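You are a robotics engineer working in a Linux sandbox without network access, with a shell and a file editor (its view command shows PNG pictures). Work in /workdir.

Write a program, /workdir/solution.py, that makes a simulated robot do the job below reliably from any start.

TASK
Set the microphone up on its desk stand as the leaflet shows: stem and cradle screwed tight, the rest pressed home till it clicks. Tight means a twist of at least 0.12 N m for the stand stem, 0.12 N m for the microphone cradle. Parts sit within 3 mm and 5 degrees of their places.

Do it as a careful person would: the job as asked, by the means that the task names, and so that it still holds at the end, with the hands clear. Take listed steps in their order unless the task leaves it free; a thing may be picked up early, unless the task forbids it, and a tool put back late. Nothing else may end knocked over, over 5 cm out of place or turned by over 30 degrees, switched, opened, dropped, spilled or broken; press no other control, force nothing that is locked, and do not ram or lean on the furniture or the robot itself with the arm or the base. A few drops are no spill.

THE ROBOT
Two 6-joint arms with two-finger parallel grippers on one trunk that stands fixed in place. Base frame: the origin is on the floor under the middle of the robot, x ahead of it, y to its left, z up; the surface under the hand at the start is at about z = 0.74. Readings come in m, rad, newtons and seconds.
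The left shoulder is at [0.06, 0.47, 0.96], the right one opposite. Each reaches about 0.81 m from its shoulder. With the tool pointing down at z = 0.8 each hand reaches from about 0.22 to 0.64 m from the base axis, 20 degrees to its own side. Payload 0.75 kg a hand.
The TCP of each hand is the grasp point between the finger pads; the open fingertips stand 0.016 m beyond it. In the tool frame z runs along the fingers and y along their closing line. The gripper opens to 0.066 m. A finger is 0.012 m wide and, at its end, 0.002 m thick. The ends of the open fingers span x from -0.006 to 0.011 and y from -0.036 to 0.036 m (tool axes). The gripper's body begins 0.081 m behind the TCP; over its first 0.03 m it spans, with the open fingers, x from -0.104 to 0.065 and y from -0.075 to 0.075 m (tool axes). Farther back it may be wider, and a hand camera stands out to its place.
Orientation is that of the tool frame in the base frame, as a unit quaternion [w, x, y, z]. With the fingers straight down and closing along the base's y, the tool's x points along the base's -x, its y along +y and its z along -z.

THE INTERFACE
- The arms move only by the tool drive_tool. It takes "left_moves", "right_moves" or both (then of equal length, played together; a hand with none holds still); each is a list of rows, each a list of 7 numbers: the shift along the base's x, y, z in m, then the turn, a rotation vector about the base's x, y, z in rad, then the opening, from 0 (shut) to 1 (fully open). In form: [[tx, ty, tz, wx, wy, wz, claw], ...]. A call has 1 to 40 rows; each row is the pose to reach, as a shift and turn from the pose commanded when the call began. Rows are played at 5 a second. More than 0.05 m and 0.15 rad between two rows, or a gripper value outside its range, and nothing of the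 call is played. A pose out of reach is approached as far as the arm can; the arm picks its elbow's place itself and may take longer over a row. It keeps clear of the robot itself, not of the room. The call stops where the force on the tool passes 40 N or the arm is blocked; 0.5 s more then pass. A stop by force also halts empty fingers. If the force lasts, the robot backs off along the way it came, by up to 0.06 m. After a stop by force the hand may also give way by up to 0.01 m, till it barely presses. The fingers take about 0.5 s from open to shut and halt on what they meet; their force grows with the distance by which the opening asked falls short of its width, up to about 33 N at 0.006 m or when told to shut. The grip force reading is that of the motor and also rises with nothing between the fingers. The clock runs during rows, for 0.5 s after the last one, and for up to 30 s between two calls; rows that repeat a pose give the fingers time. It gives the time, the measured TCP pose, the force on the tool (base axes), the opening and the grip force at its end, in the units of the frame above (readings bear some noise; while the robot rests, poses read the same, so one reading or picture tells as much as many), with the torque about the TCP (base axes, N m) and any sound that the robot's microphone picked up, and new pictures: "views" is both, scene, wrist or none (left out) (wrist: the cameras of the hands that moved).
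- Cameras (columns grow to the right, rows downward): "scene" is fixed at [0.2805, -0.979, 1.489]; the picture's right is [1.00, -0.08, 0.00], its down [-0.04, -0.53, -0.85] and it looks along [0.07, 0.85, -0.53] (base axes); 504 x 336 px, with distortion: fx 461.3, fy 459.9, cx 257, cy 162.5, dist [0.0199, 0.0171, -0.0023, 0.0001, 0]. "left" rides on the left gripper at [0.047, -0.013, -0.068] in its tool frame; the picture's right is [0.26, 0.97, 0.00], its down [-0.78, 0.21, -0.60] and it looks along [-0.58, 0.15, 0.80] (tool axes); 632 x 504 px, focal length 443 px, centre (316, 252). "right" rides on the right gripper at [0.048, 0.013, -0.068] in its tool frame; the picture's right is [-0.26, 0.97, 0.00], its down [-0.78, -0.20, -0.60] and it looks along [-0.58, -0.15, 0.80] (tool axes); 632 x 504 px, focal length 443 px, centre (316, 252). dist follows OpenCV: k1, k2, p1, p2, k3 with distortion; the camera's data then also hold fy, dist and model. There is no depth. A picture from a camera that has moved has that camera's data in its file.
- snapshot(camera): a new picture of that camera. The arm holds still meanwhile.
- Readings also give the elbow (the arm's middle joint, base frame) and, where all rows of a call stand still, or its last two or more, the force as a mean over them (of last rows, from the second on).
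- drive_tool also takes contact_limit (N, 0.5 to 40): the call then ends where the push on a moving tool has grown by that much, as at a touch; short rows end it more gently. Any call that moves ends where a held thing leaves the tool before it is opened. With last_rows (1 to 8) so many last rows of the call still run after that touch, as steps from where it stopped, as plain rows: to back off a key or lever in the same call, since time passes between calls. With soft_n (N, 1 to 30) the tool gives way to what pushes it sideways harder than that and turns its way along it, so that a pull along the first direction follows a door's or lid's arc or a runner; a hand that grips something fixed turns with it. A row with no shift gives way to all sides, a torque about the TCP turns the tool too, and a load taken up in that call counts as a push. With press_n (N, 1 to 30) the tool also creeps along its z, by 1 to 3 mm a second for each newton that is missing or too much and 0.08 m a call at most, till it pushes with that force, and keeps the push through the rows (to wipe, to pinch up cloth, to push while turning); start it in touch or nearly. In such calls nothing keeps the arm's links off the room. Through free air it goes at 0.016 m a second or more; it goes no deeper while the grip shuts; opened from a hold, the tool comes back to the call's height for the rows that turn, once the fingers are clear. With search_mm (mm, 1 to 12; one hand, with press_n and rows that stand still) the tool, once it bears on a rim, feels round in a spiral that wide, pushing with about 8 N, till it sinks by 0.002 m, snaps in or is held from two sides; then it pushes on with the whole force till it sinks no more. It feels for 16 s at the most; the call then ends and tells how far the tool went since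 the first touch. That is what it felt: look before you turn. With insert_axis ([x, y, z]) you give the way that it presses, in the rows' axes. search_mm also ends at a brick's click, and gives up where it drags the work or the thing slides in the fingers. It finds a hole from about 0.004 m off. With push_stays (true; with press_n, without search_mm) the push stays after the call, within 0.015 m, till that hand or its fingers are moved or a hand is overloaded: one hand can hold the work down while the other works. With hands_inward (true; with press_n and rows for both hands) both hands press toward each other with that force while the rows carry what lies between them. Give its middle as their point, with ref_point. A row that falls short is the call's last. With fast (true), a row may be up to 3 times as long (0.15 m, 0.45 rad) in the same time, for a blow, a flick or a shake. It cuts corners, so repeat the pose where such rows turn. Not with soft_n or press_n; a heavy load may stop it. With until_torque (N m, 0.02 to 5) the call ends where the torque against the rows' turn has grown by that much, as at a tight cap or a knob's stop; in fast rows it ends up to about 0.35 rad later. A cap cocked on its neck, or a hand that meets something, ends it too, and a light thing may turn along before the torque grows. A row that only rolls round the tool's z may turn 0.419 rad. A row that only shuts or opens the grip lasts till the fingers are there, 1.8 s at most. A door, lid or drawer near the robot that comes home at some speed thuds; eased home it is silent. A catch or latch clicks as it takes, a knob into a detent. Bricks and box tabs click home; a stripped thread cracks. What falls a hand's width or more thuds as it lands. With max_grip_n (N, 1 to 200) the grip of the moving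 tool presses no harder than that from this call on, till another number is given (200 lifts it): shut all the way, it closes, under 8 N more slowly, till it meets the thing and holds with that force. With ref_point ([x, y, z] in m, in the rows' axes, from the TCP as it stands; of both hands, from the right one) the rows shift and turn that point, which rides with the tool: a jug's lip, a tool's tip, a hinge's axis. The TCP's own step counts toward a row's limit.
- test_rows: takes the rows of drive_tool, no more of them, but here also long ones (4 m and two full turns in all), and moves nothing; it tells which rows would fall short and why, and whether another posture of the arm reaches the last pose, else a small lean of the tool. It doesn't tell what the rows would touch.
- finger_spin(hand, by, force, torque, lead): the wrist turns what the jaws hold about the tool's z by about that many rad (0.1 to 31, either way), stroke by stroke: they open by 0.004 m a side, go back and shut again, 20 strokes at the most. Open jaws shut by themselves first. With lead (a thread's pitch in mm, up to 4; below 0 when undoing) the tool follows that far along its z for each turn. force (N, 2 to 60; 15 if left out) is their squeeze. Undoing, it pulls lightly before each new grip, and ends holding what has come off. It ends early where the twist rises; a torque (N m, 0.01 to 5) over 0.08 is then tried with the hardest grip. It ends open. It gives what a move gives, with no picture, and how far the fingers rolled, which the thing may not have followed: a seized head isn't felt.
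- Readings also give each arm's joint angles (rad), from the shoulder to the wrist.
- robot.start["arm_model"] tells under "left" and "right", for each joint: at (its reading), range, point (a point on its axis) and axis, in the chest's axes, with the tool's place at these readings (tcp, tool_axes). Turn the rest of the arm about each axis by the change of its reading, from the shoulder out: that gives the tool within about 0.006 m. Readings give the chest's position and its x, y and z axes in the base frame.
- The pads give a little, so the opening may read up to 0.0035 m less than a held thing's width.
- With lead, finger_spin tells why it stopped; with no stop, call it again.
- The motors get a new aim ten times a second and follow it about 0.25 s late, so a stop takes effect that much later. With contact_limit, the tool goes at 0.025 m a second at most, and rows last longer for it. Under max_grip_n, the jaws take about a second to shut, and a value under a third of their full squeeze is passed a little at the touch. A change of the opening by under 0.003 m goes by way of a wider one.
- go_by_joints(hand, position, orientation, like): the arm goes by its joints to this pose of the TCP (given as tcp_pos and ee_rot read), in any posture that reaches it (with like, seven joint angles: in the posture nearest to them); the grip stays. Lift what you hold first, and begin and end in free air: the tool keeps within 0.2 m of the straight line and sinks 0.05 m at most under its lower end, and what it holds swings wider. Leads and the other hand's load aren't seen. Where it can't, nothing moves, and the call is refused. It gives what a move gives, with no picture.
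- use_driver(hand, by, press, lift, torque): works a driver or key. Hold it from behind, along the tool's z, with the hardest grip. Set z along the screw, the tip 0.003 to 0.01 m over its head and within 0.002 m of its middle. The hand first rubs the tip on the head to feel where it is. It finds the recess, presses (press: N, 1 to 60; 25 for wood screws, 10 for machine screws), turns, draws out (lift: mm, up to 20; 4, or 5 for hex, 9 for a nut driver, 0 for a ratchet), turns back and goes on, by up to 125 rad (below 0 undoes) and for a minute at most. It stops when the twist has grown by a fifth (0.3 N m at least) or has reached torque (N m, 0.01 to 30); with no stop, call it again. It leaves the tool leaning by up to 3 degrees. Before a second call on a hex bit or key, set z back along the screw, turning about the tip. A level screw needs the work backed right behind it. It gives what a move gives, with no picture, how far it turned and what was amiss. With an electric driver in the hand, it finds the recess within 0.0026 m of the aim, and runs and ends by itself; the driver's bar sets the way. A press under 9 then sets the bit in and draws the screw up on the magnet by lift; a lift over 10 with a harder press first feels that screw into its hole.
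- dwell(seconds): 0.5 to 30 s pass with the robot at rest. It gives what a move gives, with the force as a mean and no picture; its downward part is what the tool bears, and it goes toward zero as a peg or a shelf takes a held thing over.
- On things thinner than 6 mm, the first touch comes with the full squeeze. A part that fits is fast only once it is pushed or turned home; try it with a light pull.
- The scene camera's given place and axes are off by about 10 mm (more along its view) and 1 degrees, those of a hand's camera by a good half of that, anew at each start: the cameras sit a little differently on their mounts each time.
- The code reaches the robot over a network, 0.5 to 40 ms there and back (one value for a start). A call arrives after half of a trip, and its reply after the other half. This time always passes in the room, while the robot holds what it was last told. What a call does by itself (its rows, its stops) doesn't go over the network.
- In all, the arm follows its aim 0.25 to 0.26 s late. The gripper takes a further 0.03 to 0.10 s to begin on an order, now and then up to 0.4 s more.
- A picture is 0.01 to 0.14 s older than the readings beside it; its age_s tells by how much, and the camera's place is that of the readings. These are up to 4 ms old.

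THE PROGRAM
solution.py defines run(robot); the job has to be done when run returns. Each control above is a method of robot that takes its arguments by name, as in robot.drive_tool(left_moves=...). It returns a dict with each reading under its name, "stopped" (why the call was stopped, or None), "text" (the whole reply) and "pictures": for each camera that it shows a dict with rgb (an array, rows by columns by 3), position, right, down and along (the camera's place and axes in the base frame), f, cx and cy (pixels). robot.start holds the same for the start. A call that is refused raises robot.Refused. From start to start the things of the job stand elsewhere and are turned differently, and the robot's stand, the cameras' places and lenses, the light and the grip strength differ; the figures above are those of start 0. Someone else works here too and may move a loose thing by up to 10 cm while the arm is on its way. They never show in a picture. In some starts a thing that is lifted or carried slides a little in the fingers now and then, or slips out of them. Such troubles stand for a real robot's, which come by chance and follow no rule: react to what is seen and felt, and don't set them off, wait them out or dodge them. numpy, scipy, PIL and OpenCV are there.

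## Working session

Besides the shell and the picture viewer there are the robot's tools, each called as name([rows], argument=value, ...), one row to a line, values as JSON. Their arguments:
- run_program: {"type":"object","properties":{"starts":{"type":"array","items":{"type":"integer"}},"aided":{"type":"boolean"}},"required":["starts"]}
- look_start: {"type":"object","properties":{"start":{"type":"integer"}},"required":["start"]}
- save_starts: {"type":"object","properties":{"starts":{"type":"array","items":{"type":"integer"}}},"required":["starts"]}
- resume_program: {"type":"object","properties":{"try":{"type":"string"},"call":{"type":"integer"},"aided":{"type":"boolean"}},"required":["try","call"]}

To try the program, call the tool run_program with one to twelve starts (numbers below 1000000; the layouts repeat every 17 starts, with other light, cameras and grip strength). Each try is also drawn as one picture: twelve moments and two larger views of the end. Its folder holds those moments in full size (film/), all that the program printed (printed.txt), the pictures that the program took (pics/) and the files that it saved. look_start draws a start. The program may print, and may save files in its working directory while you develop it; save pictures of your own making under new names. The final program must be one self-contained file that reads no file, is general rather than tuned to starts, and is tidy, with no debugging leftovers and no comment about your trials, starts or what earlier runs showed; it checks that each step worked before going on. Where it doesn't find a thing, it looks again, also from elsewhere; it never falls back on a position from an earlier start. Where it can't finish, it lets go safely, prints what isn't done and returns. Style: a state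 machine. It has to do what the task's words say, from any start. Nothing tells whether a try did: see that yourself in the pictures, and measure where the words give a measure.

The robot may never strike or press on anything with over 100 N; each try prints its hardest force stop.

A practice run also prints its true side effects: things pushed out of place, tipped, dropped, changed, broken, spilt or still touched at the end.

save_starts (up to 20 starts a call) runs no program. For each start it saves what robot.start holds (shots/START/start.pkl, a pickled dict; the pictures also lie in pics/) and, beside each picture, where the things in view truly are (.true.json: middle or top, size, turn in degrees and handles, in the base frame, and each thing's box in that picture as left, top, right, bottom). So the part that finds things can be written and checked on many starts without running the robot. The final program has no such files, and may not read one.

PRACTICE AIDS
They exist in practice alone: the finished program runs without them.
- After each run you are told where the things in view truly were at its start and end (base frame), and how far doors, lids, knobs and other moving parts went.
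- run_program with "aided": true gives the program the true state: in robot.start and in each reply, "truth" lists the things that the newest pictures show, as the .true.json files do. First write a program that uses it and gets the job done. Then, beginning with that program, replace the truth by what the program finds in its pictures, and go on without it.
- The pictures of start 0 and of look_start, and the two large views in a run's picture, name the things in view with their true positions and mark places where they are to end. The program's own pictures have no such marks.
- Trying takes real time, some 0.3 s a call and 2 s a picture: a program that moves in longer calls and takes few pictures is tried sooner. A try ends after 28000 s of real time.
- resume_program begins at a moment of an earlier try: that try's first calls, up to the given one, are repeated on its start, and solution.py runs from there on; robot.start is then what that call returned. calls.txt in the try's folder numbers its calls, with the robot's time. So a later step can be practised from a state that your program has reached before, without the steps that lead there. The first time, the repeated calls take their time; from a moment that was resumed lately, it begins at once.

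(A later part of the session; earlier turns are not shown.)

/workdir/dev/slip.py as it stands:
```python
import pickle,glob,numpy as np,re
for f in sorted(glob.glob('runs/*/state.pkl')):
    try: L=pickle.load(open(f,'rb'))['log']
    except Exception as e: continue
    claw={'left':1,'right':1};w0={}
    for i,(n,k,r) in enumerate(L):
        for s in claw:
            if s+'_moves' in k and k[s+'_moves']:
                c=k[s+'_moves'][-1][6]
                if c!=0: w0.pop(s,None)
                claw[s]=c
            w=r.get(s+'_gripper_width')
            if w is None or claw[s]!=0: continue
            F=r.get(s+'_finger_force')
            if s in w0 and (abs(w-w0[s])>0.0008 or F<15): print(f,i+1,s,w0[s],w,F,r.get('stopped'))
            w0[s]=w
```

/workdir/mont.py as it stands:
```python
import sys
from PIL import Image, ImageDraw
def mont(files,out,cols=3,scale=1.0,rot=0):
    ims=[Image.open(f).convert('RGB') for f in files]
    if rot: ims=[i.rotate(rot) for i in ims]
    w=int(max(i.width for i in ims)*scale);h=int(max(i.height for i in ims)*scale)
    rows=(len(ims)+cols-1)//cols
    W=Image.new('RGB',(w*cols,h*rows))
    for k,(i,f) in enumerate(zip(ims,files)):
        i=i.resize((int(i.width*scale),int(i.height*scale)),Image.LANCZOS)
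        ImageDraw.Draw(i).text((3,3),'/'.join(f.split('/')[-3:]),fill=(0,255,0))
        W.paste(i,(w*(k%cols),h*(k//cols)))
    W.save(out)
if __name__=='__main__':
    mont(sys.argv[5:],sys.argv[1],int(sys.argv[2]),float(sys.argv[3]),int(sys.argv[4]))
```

```bash
cd /workdir; cat src/74_plan.py src/30_shapes.py
```

```text
# ---------------------------------------------------------------- choosing a hand and a grasp

HEADINGS, ROLLS = np.arange(72) * np.pi / 36, np.linspace(-2.7, 2.7, 55)
BACK_OFF, HIGH_BACK_OFF, LIFT, HOVER, SET_DOWN_FROM = 0.06, 0.08, 0.04, 0.016, 0.05
SOCKET = np.array([0.06015, 0, 0.028])
LONGEST_STROKE = 2.9
PROBES = grid(np.linspace(-7.2, 7.2, 37), np.linspace(-4, 4, 21), [0]) * MM


@dataclass(frozen=True)
class Grip:
    """A way to hold a part: at a height on its axis, from any of some sides.

    The tool is tilted from straight above, and may stop short of its full depth.
    """
    height: float
    tilt: float
    cost: float
    sides: int
    short: float = 0.0

    @property
    def headings(self):
        return HEADINGS[::len(HEADINGS) // self.sides]

    def holds(self):
        return backed(grasps(Z * self.height, self.headings, self.tilt), self.short)


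def usual_grips(height, *tilts, cost=0.0, sides=len(HEADINGS)):
    return [Grip(height, tilt, cost + 0.12 * i, sides) for i, tilt in enumerate(tilts)]


def spare_grips(height, short, cost=0.4, sides=len(HEADINGS)):
    """Grips for a part that has fallen over, with the camera on either side of it."""
    return [Grip(height, sign * tilt, cost + 0.6 * tilt - 0.2 * sign, sides, short)
            for sign in (1, -1) for tilt in (0.9, 1.05, 1.25, 1.4, 1.57, 1.75, 1.9, 2.1, 2.3)]


@dataclass(frozen=True)
class Part:
    """A part's place in the base's axes, and how it is gripped.

    Lowered on to its partner, it can meet the rim at entry over its seat, and is past the rim at inside.
    It can be seated only while the pads hold it between the two heights in firm.
    """
    partner: str
    seat: np.ndarray
    entry: float
    inside: float
    firm: tuple
    grips: list
    turning_height: float = None
    back_off: float = BACK_OFF


PARTS = {
    "stem": Part("base", pose(Z * 0.0208), 0.0095, 0.0063, (0.022, 0.062),
                 usual_grips(0.04, 0, 0.3, 0.6, 0.9, 1.2) + spare_grips(0.046, 0.003), 0.014),
    "cradle": Part("stem", pose(Z * 0.0908), 0.0102, 0.0067, (0.02, 0.041),
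                   usual_grips(0.029, 0, 0.3, 0.6, 0.9) + spare_grips(0.027, 0.002), 0.028),
    "body": Part("cradle", pose(Z * 0.112), 0.026, 0.02, (0.035, 0.078),
                 usual_grips(0.062, 0.6, 0.3, 0.9, 1.2) + spare_grips(0.06, 0.002)),
    "grille": Part("body", pose(Z * 0.197), 0.034, 0.024, (0.012, 0.037),
                   usual_grips(0.024, 0.6, 0.9, 0.3) + spare_grips(0.026, 0.002)),
    "shield": Part("base", pose((0.06015, 0, 0.0124)), 0.0148, 0.0096, (0.03, 0.108),
                   usual_grips(0.044, 1.08, 1.02, cost=-0.6, sides=2) + usual_grips(0.128, 1.25, 1.4)
                   + usual_grips(0.078, 1.25, 1.4, cost=1) + spare_grips(0.051, 0.006, sides=2)
                   + spare_grips(0.128, 0.005) + spare_grips(0.09, 0.005, 1.2), back_off=0.035),
}


def grasps(point, headings, tilt):
    """Tool poses, in a thing's axes, that have a point of it between the pads."""
    return pose(point, pointing(headings, tilt)) @ pose(-PAD)


def width_in(name, hold):
    """The width of a thing where a tool pose in its axes has it between the pads."""
    return SHAPES[name].width(pad_height(hold))


def opening_for(name, hold, fallen=False):
    return min(FULL_OPENING, width_in(name, hold) + (GAP if fallen else 0.03))


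def backed(tools, distance=BACK_OFF):
    return tools @ pose(-distance * Z)


def standing_off(tools, distance=BACK_OFF):
    """Poses short of a grasp from which the camera has the thing well in view."""
    return tools @ pose((0.018, 0, -distance))


def ease(Q):
    """How easy postures are, up to 1: under 0 at a joint's end, at full stretch or with a straight wrist."""
    margin = np.minimum(Q - JOINT_LOW, JOINT_HIGH - Q).min(-1)
    worst = np.min([margin / 0.25 - 0.1, (Q[..., 2] - 0.48) / 0.35, (np.abs(Q[..., 4]) - 0.15) / 0.35], 0)
    return np.nan_to_num(np.minimum(worst, 1), nan=-1)


def likeliest_hole(misses, eye):
    """Where to try next for a hole that is believed to be at the origin, after meeting its rim at some points.

    The belief is least sure along the line of sight from the eye.
    """
    probes = PROBES @ spin(2, np.arctan2(eye[1], eye[0])).T

    def would_enter(points):
        return np.exp(-(np.linalg.norm((probes[:, None] - points)[..., :2], axis=2) / (1.1 * MM)) ** 4)

    chance = np.exp(-np.linalg.norm(PROBES / [1.8, 0.8, 1], axis=1) / MM)
    chance *= np.prod(1 - 0.85 * would_enter(np.reshape(misses, (-1, 3))), 1)
    return probes[np.argmax(would_enter(probes) @ chance)]


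class Planner:
    """Rates the ways to take hold of things and to bring them to their places."""

    def __init__(self, world, room, hands):
        self.world, self.room, self.hands = world, room, hands

    def rate(self, hand, tools, passed, width, touching, load=None, extra=Solids()):
        """How good each tool pose is to work at (not at all up to 0), given the poses passed on the way."""
        Q = hand.joints(tools, np.zeros(6))
        score = ease(Q)
        for T in (tools, *passed):
            good = score > 0
            P = hand.joints(T[good], Q[good])
            free = self.room.clearance(hand.side, P, width, load, touching, extra)
            score[good] = np.min([score[good], (free - 0.002) / 0.016, ease(P) + 0.4], 0)
        return np.where(score > 0, score + 0.2 * np.nan_to_num(np.cos(Q[:, 3] / 2) * np.cos(Q[:, 5] / 2)), -9)

    def rate_picks(self, hand, name, T, holds):
        """Rates taking up a part that is at T with each of some holds of one grip."""
        tools = T @ holds
        passed = standing_off(tools), backed(tools, BACK_OFF / 2), shifted(tools, LIFT * Z)
        return self.rate(hand, tools, passed, opening_for(name, holds[0], lean_of(T) > 0.5), (name, "table"))

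    def rate_places(self, hand, name, hold, turns):
        """Rates seating a part that is held in one way, turned about its axis by each of the turns."""
        part = PARTS[name]
        if not part.firm[0] < pad_height(hold) < part.firm[1]:
            return np.full(len(turns), -9.0)
        tools = self.world.where("base") @ part.seat @ pose(R=spin(2, turns)) @ hold
        above = shifted(tools, Z * (part.entry + HOVER))
        passed = above, backed(tools, part.back_off / 2), backed(tools, part.back_off)
        score = self.rate(hand, tools, passed, opening_for(name, hold), (name,))
        carried = self.rate(hand, above, [], width_in(name, hold), (part.partner, "base"), (name, inverse(hold)))
        return np.minimum(score, carried + 0.3)

    def seatable(self, hand, name, grip):
        """How good each hold of a grip is for seating a part. The shield fits two ways round, the rest any way."""
        score = self.rate_places(hand, name, grip.holds()[0], grip.headings)
        return np.maximum(score, 0.6 * np.roll(score, grip.sides // 2) if name == "shield" else score.max())

    def usable(self, hand, name, grip):
        """Like seatable; but a high hold, from which the other hand can take the part and seat it, counts too."""
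        if grip.height < PARTS[name].firm[1]:
            return self.seatable(hand, name, grip)
        taker = self.room.other_hand(hand.side)
        can_seat = any(self.seatable(taker, name, low).max() > 0 for low in PARTS[name].grips[:2])
        return np.where(can_seat, 0.3 + 0.2 * np.cos(grip.headings) ** 2, -9)

    def ways(self, name):
        return [(hand, grip) for hand in self.hands.values() for grip in PARTS[name].grips]

    def best_pick(self, name, T, ways, usable):
        """The best of some ways to take up a part that is at T, as its score, hand and hold.

        A hold that has to be given up again on the table is the last choice.
        """
        options = [(-np.inf, None, None)]
        for hand, grip in ways:
            holds = grip.holds()
            picks = self.rate_picks(hand, name, T, holds)
            if picks.max() > 0:
                places = usable(hand, name, grip)
                direct = np.minimum(picks, places) + 0.2 * (picks + places)
                score = np.where(places > 0, direct, 0.7 * picks - 5) - grip.cost
                options += [(score[i], hand, holds[i]) for i in np.flatnonzero(picks > 0)]
        return max(options, key=lambda option: option[0])

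    def pick(self, name):
        _, hand, hold = self.best_pick(name, self.world.where(name), self.ways(name), self.usable)
        if not hand:
            raise Trouble(f"no hand can take up the {name}")
        return hand, hold

    def place(self, hand, name):
        """The best turn about its axis with which to seat a held part, or None."""
        turns = np.array([0, np.pi]) if name == "shield" else HEADINGS
        score = self.rate_places(hand, name, inverse(self.world.where(name)), turns)
        return pose(R=spin(2, turns[score.argmax()])) if score.max() > 0 else None

    def put_down(self, hand, name):
        """A free place near by and a stance for a held part, if possible such that it can be taken up for seating."""
        world, shape, held = self.world, SHAPES[name], self.world.where(name)
        hold, now = inverse(held), hand.tool @ held
        level = pose(R=spin(2, np.array([0, np.pi]) + (name != "shield") * np.arctan2(hold[0, 1], hold[1, 1])))
        stances = np.array([*shape.stance(FALLEN_PITCHES[name][0]) @ level] + [pose()] * (name != "shield"))
        cells = now[:3, 3] * [1, 1, 0] + grid(*[np.linspace(-0.32, 0.32, 17)] * 2, [TABLE])
        cells = cells[(np.abs(cells - WORK_MIDDLE - world.where("base")[1, 3] * Y)[:, :2] < WORK_SPAN).all(1)]
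        poses = (pose(R=spin(2, yaw_of(now))) @ turned(0.524)[:, None] @ stances).reshape(-1, 1, 4, 4)
        poses = shifted(poses, cells).reshape(-1, 4, 4)
        tools = shifted(poses, 0.004 * Z) @ hold
        score = self.rate(hand, tools, [shifted(tools, SET_DOWN_FROM * Z), backed(tools)], hand.width + GAP,
                          ("table",), (name, held))
        good = score > max(0, 0.7 * score.max())
        if not good.any():
            raise Trouble(f"there is no place to put the {name} down")
        poses, way = poses[good], travel_length(hand.joints(tools[good], np.zeros(6)) - hand.q)
        usable = functools.cache(self.usable)
        ways = [(taker, grip) for taker, grip in self.ways(name) if usable(taker, name, grip).max() > 0]
        some = {*np.argsort(way)[:8], *self.room.random.permutation(len(poses))[:24]}
        return poses[max(some, key=lambda i: min(self.best_pick(name, poses[i], ways, usable)[0], 0.7) - way[i])]

    def hand_over(self, giver, taker, name):
        """A posture in which the giver holds a part out, and the hold with which the other hand takes it, or None."""
        held, options = self.world.where(name), []
        cells = grid([0.34, 0.4, 0.46], np.arange(-0.15, 0.16, 0.05), [0.86, 0.94, 1.02], HEADINGS[::3])
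        poses = pose(cells[:, :3], spin(2, cells[:, 3]))
        tools = poses @ inverse(held)
        giving = np.minimum(self.rate(giver, tools, [backed(tools)], 0.04, (), (name, held)), 1)
        free = np.minimum(self.world.solids().distance(cells[:, :3]), 0.12)
        awkward = 0.4 * np.linalg.norm(cells[:, :3] - WORK_MIDDLE, axis=1) - 1.5 * free
        for grip in PARTS[name].grips[:6]:
            holds, places = grip.holds(), self.usable(taker, name, grip)
            gaps = SHAPES[name].solids.distance(apply(holds, BODY_BALLS[:, :3]).reshape(-1, 3)).reshape(len(holds), -1)
            good = (places > 0) & ((gaps - BODY_BALLS[:, 3]).min(1) > 0.01)
            holds, places = holds[good], places[good]
            takes = poses[:, None] @ holds
            apart = -(takes[..., :3, 2] * tools[:, None, :3, 2]).sum(-1)
            promise = np.minimum(np.minimum(giving[:, None], places), ease(taker.joints(takes, np.zeros(6))))
            promise = np.where(promise > 0, promise + 0.5 * np.clip(apart + 1, 0, 1.7), -9).max(1, initial=-9)
            for i in np.argsort(awkward - promise)[:min(20, np.sum(promise > 0))]:
                q = giver.joints(tools[i], np.zeros(6))
                arm, part = self.room.arm_solids(giver.side, q, 0.04), SHAPES[name].solids.placed(poses[i])
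                score = np.min([self.rate(taker, standing_off(takes[i]), [], 0.04, (), extra=arm + part),
                                self.rate(taker, takes[i], [], 0.04, (), extra=arm), places], 0) + 0.1 * places
                if score.max() > 0:
                    merit = min(score.max(), giving[i] + 0.1) - grip.cost - awkward[i]
                    options.append((merit, q, holds[score.argmax()]))
        return max(options, key=lambda option: option[0])[1:] if options else None

    def upright_posture(self, hand, name, T):
        height = PARTS[name].turning_height + PAD[2]
        return hand.joints(pose(T[..., :3, 3] + Z * height, pointing(0, 0)), np.zeros(6)) * [1, 1, 1, 1, 1, 0]

    def roll_room(self, hand, name):
        """For each of the ROLLS, the room that an upright hand has at a part on the stand, and on its way there."""
        Q = self.upright_posture(hand, name, self.world.where(name)) + np.outer(ROLLS, np.eye(6)[5])
        if ease(Q).max() <= 0:
            return np.zeros((2, len(Q)))
        T, width = self.world.tool(hand.side, Q), SHAPES[name].width(PARTS[name].turning_height) + GAP
        passed = T, backed(T, HIGH_BACK_OFF / 2), backed(T, HIGH_BACK_OFF), standing_off(T, HIGH_BACK_OFF)
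        free = [np.where(within_range(P), self.room.clearance(hand.side, P, width, None, (name, "base", "stem")), 1)
                for P in hand.joints(np.array(passed), Q)]
        return free[0], np.min(free, 0)

    def stroke(self, name):
        """A hand that can turn a part on the stand far with its tool upright, or None.

        With it come the first and the last roll of a stroke, and the roll at which to come and go.
        """
        rooms = {hand: self.roll_room(hand, name) for hand in self.hands.values()}
        for margin, least in ((0.015, 18), (0.008, 12), (0.003, 6)):
            for hand, (free, overhead) in rooms.items():
                labels, _ = ndimage.label(free > margin)
                span = labels == np.bincount(labels, labels > 0).argmax()
                if labels.any() and span.sum() >= least and overhead[span].max() > margin:
                    rolls = ROLLS[span]
                    spare = max(0, rolls[-1] - rolls[0] - LONGEST_STROKE) / 2
                    way_in = np.minimum(overhead[span], 0.03) - 0.002 * np.abs(rolls - rolls[0] - spare)
                    return hand, rolls[0] + spare, rolls[-1] - spare, rolls[way_in.argmax()]
        return None

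    def upright_ease(self, T):
        """How easily the better hand gets upright over the cradle's seat, for poses of the base."""
        return np.max([ease(self.upright_posture(hand, "cradle", shifted(T @ PARTS["cradle"].seat, 0.007 * Z)))
                       for hand in self.hands.values()], 0)

    def base_shift(self):
        """The least shift of the base over free table that brings it within easy reach of an upright hand."""
        T, others = self.world.where("base"), self.world.solids(self.world.group("base"))
        shifts = grid(np.arange(-0.15, 0.1501, 0.005), np.arange(-0.15, 0.1501, 0.005), [0])
        length = np.linalg.norm(shifts, axis=1)
        free = np.min([others.distance(apply(T, np.array([[x, 0, 0.01]])) + part * shifts) - radius
                       for x, radius in ((0, 0.055), (0.06, 0.016)) for part in (0.25, 0.5, 0.75, 1)], 0)
        easy = self.upright_ease(shifted(T, shifts))
        score = np.minimum(easy, 0.6) + 15 * np.minimum(free, 0.02) - 4 * length - 40 * np.maximum(length - 0.04, 0)
        score[(easy < 0.15) | (free < 0.004)] = -np.inf
        if not np.isfinite(score.max()):
            raise Trouble("the base cannot be brought within reach")
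        return shifts[score.argmax()]

    def drag(self, shift):
        """The best hand and grasp on the base's socket for shifting the base."""
        holds = np.vstack([grasps(SOCKET, HEADINGS[::18], tilt) for tilt in (0.1, 0.35, 0.6, 0.85)])
        tools = self.world.where("base") @ holds
        passed = standing_off(tools), shifted(tools, shift), shifted(backed(tools), shift)
        opening = width_in("base", holds[0]) + GAP
        scores = {hand: self.rate(hand, tools, passed, opening, ("base",)) for hand in self.hands.values()}
        hand = max(scores, key=lambda hand: scores[hand].max())
        if scores[hand].max() <= 0:
            raise Trouble("no hand can take hold of the base")
        return hand, holds[scores[hand].argmax()]
# ---------------------------------------------------------------- the parts (sizes in mm, z up from the foot)

STEP, DARK_LINE, RED_LINE, MESH = range(4)
DISC_TOP = 0.013


def along_line(a, b, spacing):
    count = max(2, int(np.linalg.norm(b - a) / spacing))
    return a + (np.arange(count)[:, None] + 0.5) / count * (b - a), np.tile(unit(b - a), (count, 1))


class Shape:
    """A part's solids, and the edges that it shows in a picture. A plain outline has to fit so much better."""

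    def __init__(self, spacing=2.5, silhouette=False, plain=1.0):
        self.spacing, self.silhouette, self.plain = spacing * MM, silhouette, plain
        self.solids = Solids()
        self.edges, self.sides, self.tubes, self.cap = [], [], [], None

    @property
    def height(self):
        return self.solids.spans()[1].max()

    def middle(self, T):
        return T[..., :3, 3] + self.height / 2 * T[..., :3, 2]

    def width(self, z):
        low, high = self.solids.spans()
        return 2 * self.solids.halves[(low <= z) & (z <= high), 1].max(initial=0)

    def stance(self, pitch):
        """The pose in which it rests at z = 0 when tipped by a pitch, with its middle over the origin."""
        T = pose(R=spin(1, pitch)) @ pose(-self.height / 2 * Z)
        return shifted(T, -self.solids.placed(T).spans()[0].min() * Z)

    def ring(self, r, z, kind=STEP):
        angle = np.linspace(0, 2 * np.pi, max(12, int(2 * np.pi * r * MM / self.spacing)), endpoint=False)
        axes = spin(2, angle)
        self.edges.append(((axes[..., 0] * r + Z * z) * MM, axes[..., 1], kind))
        return self

    def line(self, a, b):
        self.edges.append((*along_line(np.array(a) * MM, np.array(b) * MM, self.spacing), STEP))
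        return self

    def cylinder(self, r, low, high, rims=(True, True), kind=STEP):
        self.solids += Solids([pose(Z * (low + high) / 2 * MM)], np.array([r, r, (high - low) / 2]) * MM, [True])
        self.sides.append((r * MM, low * MM, high * MM, kind))
        for z, shown in zip((low, high), rims):
            if shown:
                self.ring(r, z, kind)
        return self

    def box(self, low, high):
        low, high = np.array(low), np.array(high)
        self.solids += Solids([pose((low + high) / 2 * MM)], (high - low) / 2 * MM, [False])
        for corner in grid(*zip(low, high)):
            for axis in np.flatnonzero(corner == low):
                self.line(corner, corner + np.eye(3)[axis] * (high - low))
        return self

    def block(self, depth, width, low, high, r):
        """An upright block whose edges are rounded."""
        middle, halves = Z * (low + high) / 2 * MM, np.array([depth, width, high - low]) / 2 * MM
        self.solids += Solids([pose(middle)], halves - 0.3 * r * MM, [False])
        for signs in grid(*[[-1, 1]] * 3):
            for axis in np.eye(3)[signs < 0]:
                ends = middle + np.array([signs, signs + 2 * axis]) * (halves - r * MM)
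                self.tubes.append((*along_line(*ends, self.spacing), r * MM, np.diag(signs * (1 - axis))))
        return self

    def dome(self, r, low, high):
        """A cap of mesh."""
        self.cap = np.array([r, r, high - low]) * MM, Z * low * MM
        for angle in (0.45, 0.8, 1.2):
            half = np.array([r * np.cos(angle)] * 2 + [(high - low) * np.sin(angle) / 2]) * MM
            self.solids += Solids([pose(Z * (low * MM + half[2]))], half, [True])
        return self

    def disc(self, r, tube, z):
        """An upright disc that faces along x, with a round rim."""
        axes = spin(0, np.linspace(0, 2 * np.pi, 60, endpoint=False))
        self.tubes.append(((axes[..., 1] * (r - tube) + Z * z) * MM, axes[..., 2], tube * MM, axes[:, None, :, 1]))
        self.solids += Solids([pose(Z * z * MM, spin(1, np.pi / 2))], np.array([r - 1, r - 1, tube / 2]) * MM, [True])
        return self

    def outline(self, eye):
        """Points on the edges that the eye can see, with their directions and kinds."""
        edges = list(self.edges)
        for r, low, high, kind in self.sides:
            for sign in (-1, 1):
                angle = np.arctan2(eye[1], eye[0]) + sign * np.arccos(min(1, r / np.hypot(*eye[:2])))
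                foot = r * np.array([np.cos(angle), np.sin(angle), 0])
                edges.append((*along_line(foot + Z * low, foot + Z * high, self.spacing), kind))
        if self.cap:
            size, middle = self.cap
            far = np.linalg.norm((eye - middle) / size)
            toward = (eye - middle) / size / far
            across = unit(np.cross(Z, toward))
            over = np.cross(toward, across)
            angle = np.linspace(0.15, np.pi - 0.15, 20)[:, None]
            rim = toward / far + np.sqrt(max(0, 1 - far ** -2)) * (across * np.cos(angle) + over * np.sin(angle))
            edges.append((rim * size + middle, unit((over * np.cos(angle) - across * np.sin(angle)) * size), MESH))
        for core, tangents, r, outward in self.tubes:
            across = unit(np.cross(tangents, core - eye))
            for side in (across, -across):
                outer = ((outward * side[:, None]).sum(2) >= 0).all(1)
                edges.append(((core + r * side)[outer], tangents[outer], STEP))
        points, tangents, kinds = zip(*edges)
        points, tangents, kinds = np.vstack(points), np.vstack(tangents), np.repeat(kinds, [len(p) for p in points])
        seen = ~self.solids.hides(eye, 2 * points - eye if self.silhouette else points)
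        return points[seen], tangents[seen], kinds[seen]


def base_shape():
    shape = Shape(3.5).cylinder(55, 3, 13).box((49.5, -10.8, 3), (70.8, 10.8, 35.6))
    shape.cylinder(5.05, 20.8, 29, (True, False)).cylinder(4, 29, 31, (False, True))
    hole = [(56.5, -5.6, 35.6), (63.8, -5.6, 35.6), (63.8, 5.6, 35.6), (56.5, 5.6, 35.6)]
    for i in range(4):
        shape.line(hole[i - 1], hole[i])
    return shape


SHAPES = {
    "disc": Shape(3.5, silhouette=True).cylinder(55, 3, 13),
    "base": base_shape(),
    "stem": (Shape(2).cylinder(14.1, 0, 15.6).cylinder(8.95, 15.6, 69.4).cylinder(4.85, 69.4, 78, (False, False))
             .cylinder(4, 78, 81, (False, True)).ring(4.5, 0)),
    "cradle": (Shape().cylinder(14.5, 0, 18, (True, False)).cylinder(22, 18, 46).ring(14.85, 46)
               .ring(4.7, 0).ring(22.35, 27.15, RED_LINE).ring(22.35, 38.15, RED_LINE)),
    "body": (Shape().cylinder(15, 0, 84.7).cylinder(12, 84.7, 94.6, (False, True))
             .cylinder(3, 94.6, 106.5, (False, False)).cylinder(8, 106.5, 117.5, (True, False))
             .ring(5.9, 118.8).ring(15.1, 39.7, DARK_LINE).ring(15.1, 73.7, DARK_LINE)),
    "grille": (Shape(2).cylinder(18.45, 0, 12.1, (True, False)).ring(18.45, 12.1, MESH).ring(12, 0)
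               .cylinder(18, 12.1, 41.7, (False, False), MESH).dome(18, 41.7, 53)),
    "holder": Shape().box((-23.9, -23.9, 0), (23.9, 23.9, 23.9)),
    "rod": Shape().cylinder(8.7, 24, 64, (False, False)).cylinder(3.5, 64, 167, (False, False)),
    "shield": (Shape(plain=1.5).block(6, 10, 8, 26, 0.5).block(15.95, 15.95, 24, 64, 2)
               .cylinder(3.5, 64, 167, (False, False)).disc(41.9, 3.9, 209.2)),
}
FALLEN_PITCHES = {"stem": (1.668,), "cradle": (np.pi / 2, 1.12, np.pi), "body": (np.pi / 2,),
                  "grille": (np.pi / 2, np.pi), "shield": (1.593,)}
```

```bash
cd /workdir; sed -i 's/>0.0008/>0.0015/' dev/slip.py; python dev/slip.py | cut -c1-130; awk '/pick body/{f=1} f' runs/052_start81/log.txt | cut -c1-200 | head -70
```

```text
runs/037_start19/state.pkl 158 left 0.042 0.0 25.3 stopped in row 7 (left hand): the held thing left the tool; the commanded pose 
runs/042_start23/state.pkl 39 left 0.0169 0.0185 0.3 None
runs/042_start23/state.pkl 41 left 0.0185 0.0167 33.0 None
runs/042_start23/state.pkl 54 left 0.016 0.0 26.5 stopped in row 3 (left hand): the held thing left the tool; the commanded pose i
runs/042_start28/state.pkl 299 right 0.0286 0.0264 33.4 None
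runs/042_start28/state.pkl 304 right 0.0264 0.0229 33.4 None
runs/042_start28/state.pkl 426 right 0.0229 0.0145 32.7 None
runs/043_start28/state.pkl 42 right 0.0167 0.0 25.5 stopped in row 9 (right hand): the held thing left the tool; the commanded pos
runs/044_start40/state.pkl 439 right 0.0053 0.0037 21.2 None
runs/045_start47/state.pkl 43 right 0.0166 0.0 24.1 stopped in row 9 (right hand): the held thing left the tool; the commanded pos
runs/046_start50/state.pkl 57 left 0.0169 0.0185 0.5 None
runs/046_start50/state.pkl 59 left 0.0185 0.0 15.6 stopped in row 11 (left hand): the held thing left the tool; the commanded pose
runs/047_start63/state.pkl 372 left 0.0053 0.0032 33.5 None
runs/052_start80/state.pkl 303 left 0.0286 0.0 26.4 stopped in row 11 (left hand): the held thing left the tool; the commanded pos
runs/052_start81/state.pkl 325 right 0.0288 0.0145 32.6 None
== 312 t570 pick body right
  v56 c317 r body q0.51/219 d[-0.2 -0.9  0.1][0.  0.1 0. ]
  shows body 1 0.51 [ 0.594 -0.139  0.74 ] 0.0
  v57 c320 r body q0.57/172 d[-0.3 -0.3  0. ][ 0.  -0.1  0. ]
     grip w0.0288
  v58 c324 r body q0.53/174 d[-1.5 -1.4  0.3][-0.2  0.1  0. ]
== 324 t590 carry body right
  v59 c326 r base q0.52/178 d[ 0.2 -0.2  0.4][0. 0. 0.] body None off[71.  -8.  53.7] l14.6
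  TROUBLE the body is not where it was
== 326 t594 recover body right
     grip w0.0145
== 330 t600 carry body right
  v60 c333 r base q0.46/232 d[ 0.4  0.1 -0.2][-0.1  0.   0. ] body None off[ -2.9 -70.4  66.6] l19.1
  TROUBLE the body is not where it was
== 333 t604 recover body right
     grip w0.0145
== 337 t610 carry body right
  v61 c340 r base q0.48/236 d[-0.6  1.2 -0. ][0.1 0.1 0. ] body None off[-10.  -66.5  48.7] l18.9
  TROUBLE the body is not where it was
== 340 t613 recover body right
     grip w0.0145
== 344 t619 put_down body right
     follow F0.2 Fz 0.9 off[ -86.1 -144.7  -47.5]
     follow F2.2 Fz 9.0 off[ -85.4 -144.7  -47.5]
== 352 t638 pick body right
  v63 c355 r body q0.51/223 d[-1.8 -6.3  0.7][0.1 0.  0. ]
  shows body 1 0.51 [0.299 0.117 0.741] 0.0
  v64 c358 r body q0.49/183 d[-0.3 -0.4 -0.3][-0.1 -0.1  0. ]
     grip w0.0288
  v65 c362 r body q0.51/167 d[-0.   0.7 -3.5][-0.3 -0.1  0. ]
== 362 t652 carry body right
  v66 c364 r base q0.48/145 d[ 0.2 -1.   0.3][-0.1  0.   0. ] body q0.51/173 d[ 0.9 -1.8 -3.1][-1.4 -0.7  0. ] off[  4.2 -52.6  34. ] l13.7
  v67 c366 r body q0.52/173 d[ 0.  0. -0.][0. 0. 0.] base None off[-0.2 -1.3 39.4] l0.3
== 366 t659 enter body right
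  v68 c371 r body q0.54/183 d[-0.1  0.1 -3.9][0.3 0.1 0. ] base None off[-0.   0.  27.3] l0.1
     follow F0.2 Fz -0.2 off[ 1.  -0.5 23.6]
     follow F0.2 Fz 1.8 off[ 1.1 -1.4 18. ]
  v69 c374 r body q0.54/183 d[ 0.  0. -0.][0. 0. 0.] base None off[ 1.1 -1.5 17.9] l0.2
== 374 t666 press body right
     follow F0.2 Fz 0.5 off[ 1.3 -1.5 13.5]
     follow F0.2 Fz 0.1 off[ 0.6 -1.4 11.1]
     follow F0.2 Fz -0.3 off[ 0.5 -1.4 10.8]
     follow F2.2 Fz 2.5 off[ 1.4 -1.3  9.7]
     follow F0.2 Fz -1.2 off[ 1.  -1.6  8.3]
     follow F0.2 Fz 0.3 off[ 0.6 -0.6  8.6]
     follow F2.2 Fz 0.2 off[ 1.7 -1.3  5.7]
     follow F0.2 Fz 0.1 off[ 1.5 -1.3  5.6]
     follow F2.2 Fz 1.2 off[ 1.4 -1.4  3.3]
     follow F0.2 Fz 1.2 off[ 1.2 -1.3  3. ]
     follow F2.2 Fz 1.6 off[ 1.6 -1.6  0.5]
     follow F0.2 Fz -2.1 off[ 0.8 -0.9  0.3]
  ! 387 None snap
     follow F2.2 Fz 6.5 off[ 0.9 -1.2 -1. ]
== 391 t686 check body right
  v70 c396 r base q0.59/518 d[ 0.1 -0.6 -0.2][-0.1  0.   0. ]
  v70 c396 r body q0.52/186 d[-0.1 -0.  -0.4][0.1 0.  0. ]
  shows body 2 0.52 [0.435 0.029 0.851] 0.0
  shows grille 2 0.62 [0.341 0.175 0.74 ] 0.0
  shows shield 2 0.46 [0.501 0.16  0.74 ] 0.0
  CHECK body [ 0.3 -0.2 -0.4] lean 0.1
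== 396 t693 pick grille right
  v72 c401 l grille q0.51/120 d[ 1.2 -2.3  0. ][-0.1  0.   0. ]
  shows grille 1 0.5 [0.342 0.173 0.74 ] 0.0
  v73 c404 l grille q0.58/118 d[-0.5  0.7 -0. ][0. 0. 0.]
     grip w0.0352
  v74 c408 l grille q0.43/114 d[-0.9 -0.2  0.2][0.1 0.4 0. ]
== 408 t713 carry grille left
  v75 c410 l base q0.50/112 d[0.2 0.3 0.7][0. 0. 0.] grille q0.55/113 d[-0. -0. -0.][0. 0. 0.] off[ 26.9 -43.6  69.1] l11.5
  v76 c412 l grille q0.50/113 d[ 0.   0.  -0.1][0. 0. 0.] base None off[ 1.2  0.8 50.3] l0.4
== 412 t722 enter grille left
```

```bash
cd /workdir; R=runs/052_start81; python mont.py m1.png 3 0.7 0 $R/ov/058.jpg $R/ov/059.jpg $R/ov/060.jpg $R/ov/061.jpg $R/ov/063.jpg $R/ov/064.jpg; cat src/60_room.py
```

```text
# ---------------------------------------------------------------- keeping clear of things

FINGER_BALLS = np.array([[1, 1, 12.5, 2.5], [7, 1, 12.5, 2.5], [-1, 3.5, 5, 4], [7, 3.5, 5, 4],
                         [-3, 6, -6, 6], [8, 6, -6, 6], [-6, 10.5, -22, 9], [8, 10.5, -22, 9],
                         [-9, 15, -40, 13], [9, 15, -40, 13], [-10, 14, -62, 14], [10, 14, -62, 14]]) * MM
BODY_BALLS = np.array([[x, y, -96, 16] for x in (-14, 14) for y in (-62, -38, -13, 13, 38, 62)]
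                      + [[-83, 0, -105, 32], [-45, 0, -115, 26], [52, 0, -77, 22], [38, 0, -102, 20],
                         [0, 0, -128, 36], [0, 0, -165, 34], [0, 0, -200, 34]]) * MM
LOAD_BALLS = {
    "stem": [[0, 0, 12, 15], [0, 0, 35, 10], [0, 0, 55, 10], [0, 0, 73, 9]],
    "cradle": [[0, 0, 12, 15], [0, 0, 31, 25]],
    "body": [[0, 0, z, 16] for z in (14, 36, 58, 80, 104)],
    "grille": [[0, 0, 17, 20], [0, 0, 34, 19]],
    "shield": ([[0, 0, 14, 7], [0, 0, 33, 11], [0, 0, 54, 11]] + [[0, 0, z, 6] for z in range(75, 170, 15)]
               + [[0, 34 * np.cos(a), 209 + 34 * np.sin(a), 9] for a in np.arange(14) * np.pi / 7]),
}
ROBOT_BODY = Solids([pose((-0.12, 0, 0.6)), pose((-0.2, 0, 1.2))] + [pose(p) for p in SHOULDER.values()],
                    [(0.3, 0.7, 0.235), (0.2, 0.25, 0.5), (0.08, 0.08, 0.12), (0.08, 0.08, 0.12)],
                    [False, False, True, True])
CLUTTER_CORNER, CLUTTER_STEP, CLUTTER_CELLS = np.array([0.1, -0.7, TABLE + 0.005]), 0.01, (80, 141, 34)


def travel_length(change):
    return np.linalg.norm(change * [0.6, 0.6, 0.45, 0.2, 0.2, 0.1], axis=-1)


def passable_part(a, b, passable):
    """The postures on the straight way from a to b up to the first that is not passable, and whether b is reached."""
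    Q = np.linspace(a, b, 2 + int(travel_length(b - a) / 0.012))[1:]
    good = passable(Q)
    return Q[:np.argmin(np.r_[good, False])], good.all()


def connect(ends, targets, passable):
    """Grows a tree of ways from each end toward the targets. Returns the first way on which they meet, or None."""
    trees = [[[end]] for end in ends]

    def grow(tree, target):
        way = tree[np.argmin(travel_length(np.array([way[-1] for way in tree]) - target))]
        Q, reached = passable_part(way[-1], target, passable)
        Q = Q if reached else Q[:len(Q) * 3 // 4]
        tree += [way + [q] for q in Q[::-8]]
        return way + list(Q[-1:]), reached

    for i, target in enumerate([ends[0], *targets]):
        one, _ = grow(trees[i % 2], target)
        other, met = grow(trees[1 - i % 2], one[-1])
        if met:
            return (one + other[-2::-1])[::-1 if i % 2 else 1]
    return None


def shorten(path, passable):
    """Cuts the corners of a way."""
    points = [q for a, b in zip(path, path[1:]) for q in np.linspace(a, b, 2 + int(travel_length(b - a) / 0.05))[1:]]
    short = [path[0]]
    while points:
        far = next((i for i in range(len(points) - 1, 0, -1) if passable_part(short[-1], points[i], passable)[1]), 0)
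        short.append(points[far])
        points = points[far + 1:]
    return short


class Room:
    """Distances from an arm to the table, the job's things, the other arm and whatever else stands about."""

    def __init__(self, world):
        self.world, self.hands, self.clutter, self.free = world, {}, None, False
        self.random = np.random.default_rng(1)

    def map_clutter(self, views):
        """Counts as taken each cell up to 0.18 m over the table that no view saw wholly against bare wood.

        The space round the job's own things is left out.
        """
        world = self.world
        cells = CLUTTER_CORNER + CLUTTER_STEP * grid(*map(np.arange, CLUTTER_CELLS[:2] + (18,)))
        mapped = [name for name in world.things
                  if self.clutter is not None and not self.is_cluttered(name, world.where(name))]
        self.free |= (world.solids(mapped).distance(cells) < 0.03) | (cells[:, 0] < 0.22)
        for view in views:
            near = apply(inverse(world.camera(view)), cells)
            bare = cv2.morphologyEx(np.uint8(view.wood()), cv2.MORPH_OPEN, round_kernel(4))
            bare = cv2.distanceTransform(cv2.morphologyEx(bare, cv2.MORPH_CLOSE, round_kernel(2)), cv2.DIST_L2, 3)
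            radius, shown = view.lookup(bare, view.project(near))
            self.free |= (radius * near[:, 2] / view.focal > 0.7 * CLUTTER_STEP) & shown & (near[:, 2] > 0.05)
        height = (np.cumsum(self.free.reshape(CLUTTER_CELLS[:2] + (18,)), 2) == 0).sum(2)
        height = ndimage.grey_closing(ndimage.grey_opening(height, 2), 4)
        taken = np.arange(CLUTTER_CELLS[2]) < height[..., None]
        self.clutter = (ndimage.distance_transform_edt(~taken) - ndimage.distance_transform_edt(taken)) * CLUTTER_STEP

    def to_clutter(self, points):
        """The distance from points to the space that is not known to be free."""
        if self.clutter is None:
            return points[..., 2] - (TABLE + 0.26)
        index = (points.reshape(-1, 3) - CLUTTER_CORNER).T / CLUTTER_STEP
        distance = ndimage.map_coordinates(self.clutter, index, order=1, mode="nearest")
        return (distance + np.maximum(index[2] - CLUTTER_CELLS[2], 0) * CLUTTER_STEP).reshape(points.shape[:-1])

    def is_cluttered(self, name, T):
        """Whether a thing at T would be where the table was not seen bare."""
        return self.clutter is not None and self.to_clutter(np.r_[SHAPES[name].middle(T)[:2], TABLE]) < 0

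    def arm_solids(self, side, q, width):
        """An arm from its elbow on, as boxes and a cylinder."""
        T, points, _ = chain(side, q + self.world.zeros(side))
        along = unit(points[4] - points[2])
        forearm = pose((points[2] + points[4]) / 2, rot(unit(np.cross(Z, along)) * np.arccos(along[2])))
        blocks = np.array([[2, -2, 13, 14, 17], [0, -50, 22, 28, 31], [-20, -105, 96, 78, 30],
                           [50, -80, 25, 25, 25], [0, -175, 38, 38, 60]]) * MM
        blocks[:2, 3] += width / 2
        solids = Solids([*(T @ pose(blocks[:, :1] * X + blocks[:, 1:2] * Z)), forearm],
                        [*blocks[:, 2:], (0.04, 0.04, 0.18)], [False] * 5 + [True])
        return solids.placed(self.world.stand(side))

    def other_hand(self, side):
        return next(hand for hand in self.hands.values() if hand.side != side)

    def other_arm(self, side):
        """The other arm as it stands, with what it holds."""
        hand = self.other_hand(side)
        solids = self.arm_solids(hand.side, hand.q, hand.width)
        return solids + SHAPES[hand.load[0]].solids.placed(hand.tool @ hand.load[1]) if hand.load else solids

    def unsure(self):
        """The space in which the missing things may stand."""
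        lost = self.world.lost.values()
        heights = [max(offset[2, 3] + SHAPES[name].height for name, offset in group.items()) for _, group in lost]
        return Solids([pose(place) for place, _ in lost], [(0.14, 0.14, h) for h in heights], [True] * len(lost))

    def clearance(self, side, Q, width, load=None, touching=(), extra=Solids()):
        """The least distance to any obstacle in each posture.

        load is a held thing's name and its pose in the tool's axes. The fingers' ends and the load may
        come near the things named in touching, and near the table if "table" is among them.
        """
        world = self.world
        good = within_range(Q)
        out = np.full(len(Q), -1.0)
        if not good.any():
            return out
        T, points, _ = chain(side, Q[good] + world.zeros(side))
        finger = FINGER_BALLS + [0, width / 2, 0, 0]
        balls = np.vstack([finger, finger * [1, -1, 1, 1], BODY_BALLS])
        is_load = np.zeros(len(balls), bool)
        if load:
            held = np.array(LOAD_BALLS[load[0]]) * MM
            balls = np.vstack([balls, np.c_[apply(load[1], held[:, :3]), held[:, 3]]])
            is_load = np.arange(len(balls)) >= len(is_load)
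        forearm = points[:, 4:5] + np.linspace(0.15, 1, 6)[:, None] * (points[:, 2:3] - points[:, 4:5])
        centres = apply(world.stand(side), np.concatenate([apply(T, balls[:, :3]), forearm], 1))
        radii, is_load = np.r_[balls[:, 3], [0.036] * 6], np.r_[is_load, [False] * 6]
        may_touch = is_load | np.r_[balls[:, 2] > -0.05, [False] * 6]
        distance = centres[..., 2] - TABLE
        if "table" in touching:
            distance[:, may_touch] = np.where(is_load, 1, radii + 0.005 + 2 * (distance - radii))[:, may_touch]
        away = [*touching, load and load[0]]
        touched = [name for name in world.things if name not in touching or name == away[-1]]
        for solids, which in ((world.solids(away) + ROBOT_BODY + extra, slice(None)),
                              (world.solids(touched), ~may_touch)):
            some = centres[:, which]
            to_solids = solids.distance(some.reshape(-1, 3)).reshape(some.shape[:2])
            distance[:, which] = np.minimum(distance[:, which], to_solids)
        out[good] = (np.minimum(distance, self.to_clutter(centres) + 0.01 * may_touch) - radii).min(1)
        return out

    def detours(self, side, ends, count):
        """Random postures about the way between two, most of them higher and nearer to the shoulder."""
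        world, random = self.world, self.random
        along = np.clip(random.uniform(-0.3, 1.3, (count, 1)), 0, 1)
        Q = ends[0] + along * (ends[1] - ends[0])
        first, last = world.tool(side, ends)
        turn = unrot(last[:3, :3] @ first[:3, :3].T)
        T = pose(first[:3, 3] + along * (last - first)[:3, 3], np.array([rot(a * turn) for a in along]) @ first[:3, :3])
        T[::2] = world.tool(side, Q[::2])
        reach = random.uniform(0.02, 0.3, (count, 1))
        shift = reach * unit(random.normal(size=(count, 3)) * 0.7 + Z * 0.8
                             + 0.4 * unit(SHOULDER[side] - T[:, :3, 3]) - 0.4 * T[:, :3, 2])
        yaw, pitch = random.normal(size=(2, count)) * reach[:, 0] * 2
        Q = world.joints(side, pose(T[:, :3, 3] + shift, spin(2, yaw) @ T[:, :3, :3] @ spin(1, pitch / 2)), Q)
        return Q[within_range(Q)]

    def route(self, side, start, goal, width, load=None):
        """Postures between which straight moves of the joints are clear, or None. A load is tipped little."""
        world = self.world
        ends = np.array([np.clip(start, JOINT_LOW + 1e-3, JOINT_HIGH - 1e-3), goal])
        tools = world.tool(side, ends)
        extra = self.other_arm(side) + self.unsure()
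        at_ends = self.clearance(side, ends, width, load, (), extra)

        def passable(Q):
            T = world.tool(side, Q)
            gone = np.linalg.norm(T[:, None, :3, 3] - tools[:, :3, 3], axis=2)
            needed = np.minimum(margin, (at_ends - 0.002 + 8 * margin * gone).min(1))
            good = self.clearance(side, Q, width, load, (), extra) >= needed
            return good & (lean_of(T @ load[1]) < lean_of(tools @ load[1]).max() + tip) if load else good

        for margin, tip in ((0.018, 0.35), (0.018, 0.8), (0.01, 1.6)):
            Q = self.detours(side, ends, 600)
            if path := connect(ends, Q[passable(Q)][:200], passable):
                return shorten(shorten(path, passable)[::-1], passable)[::-1]
        return None
```

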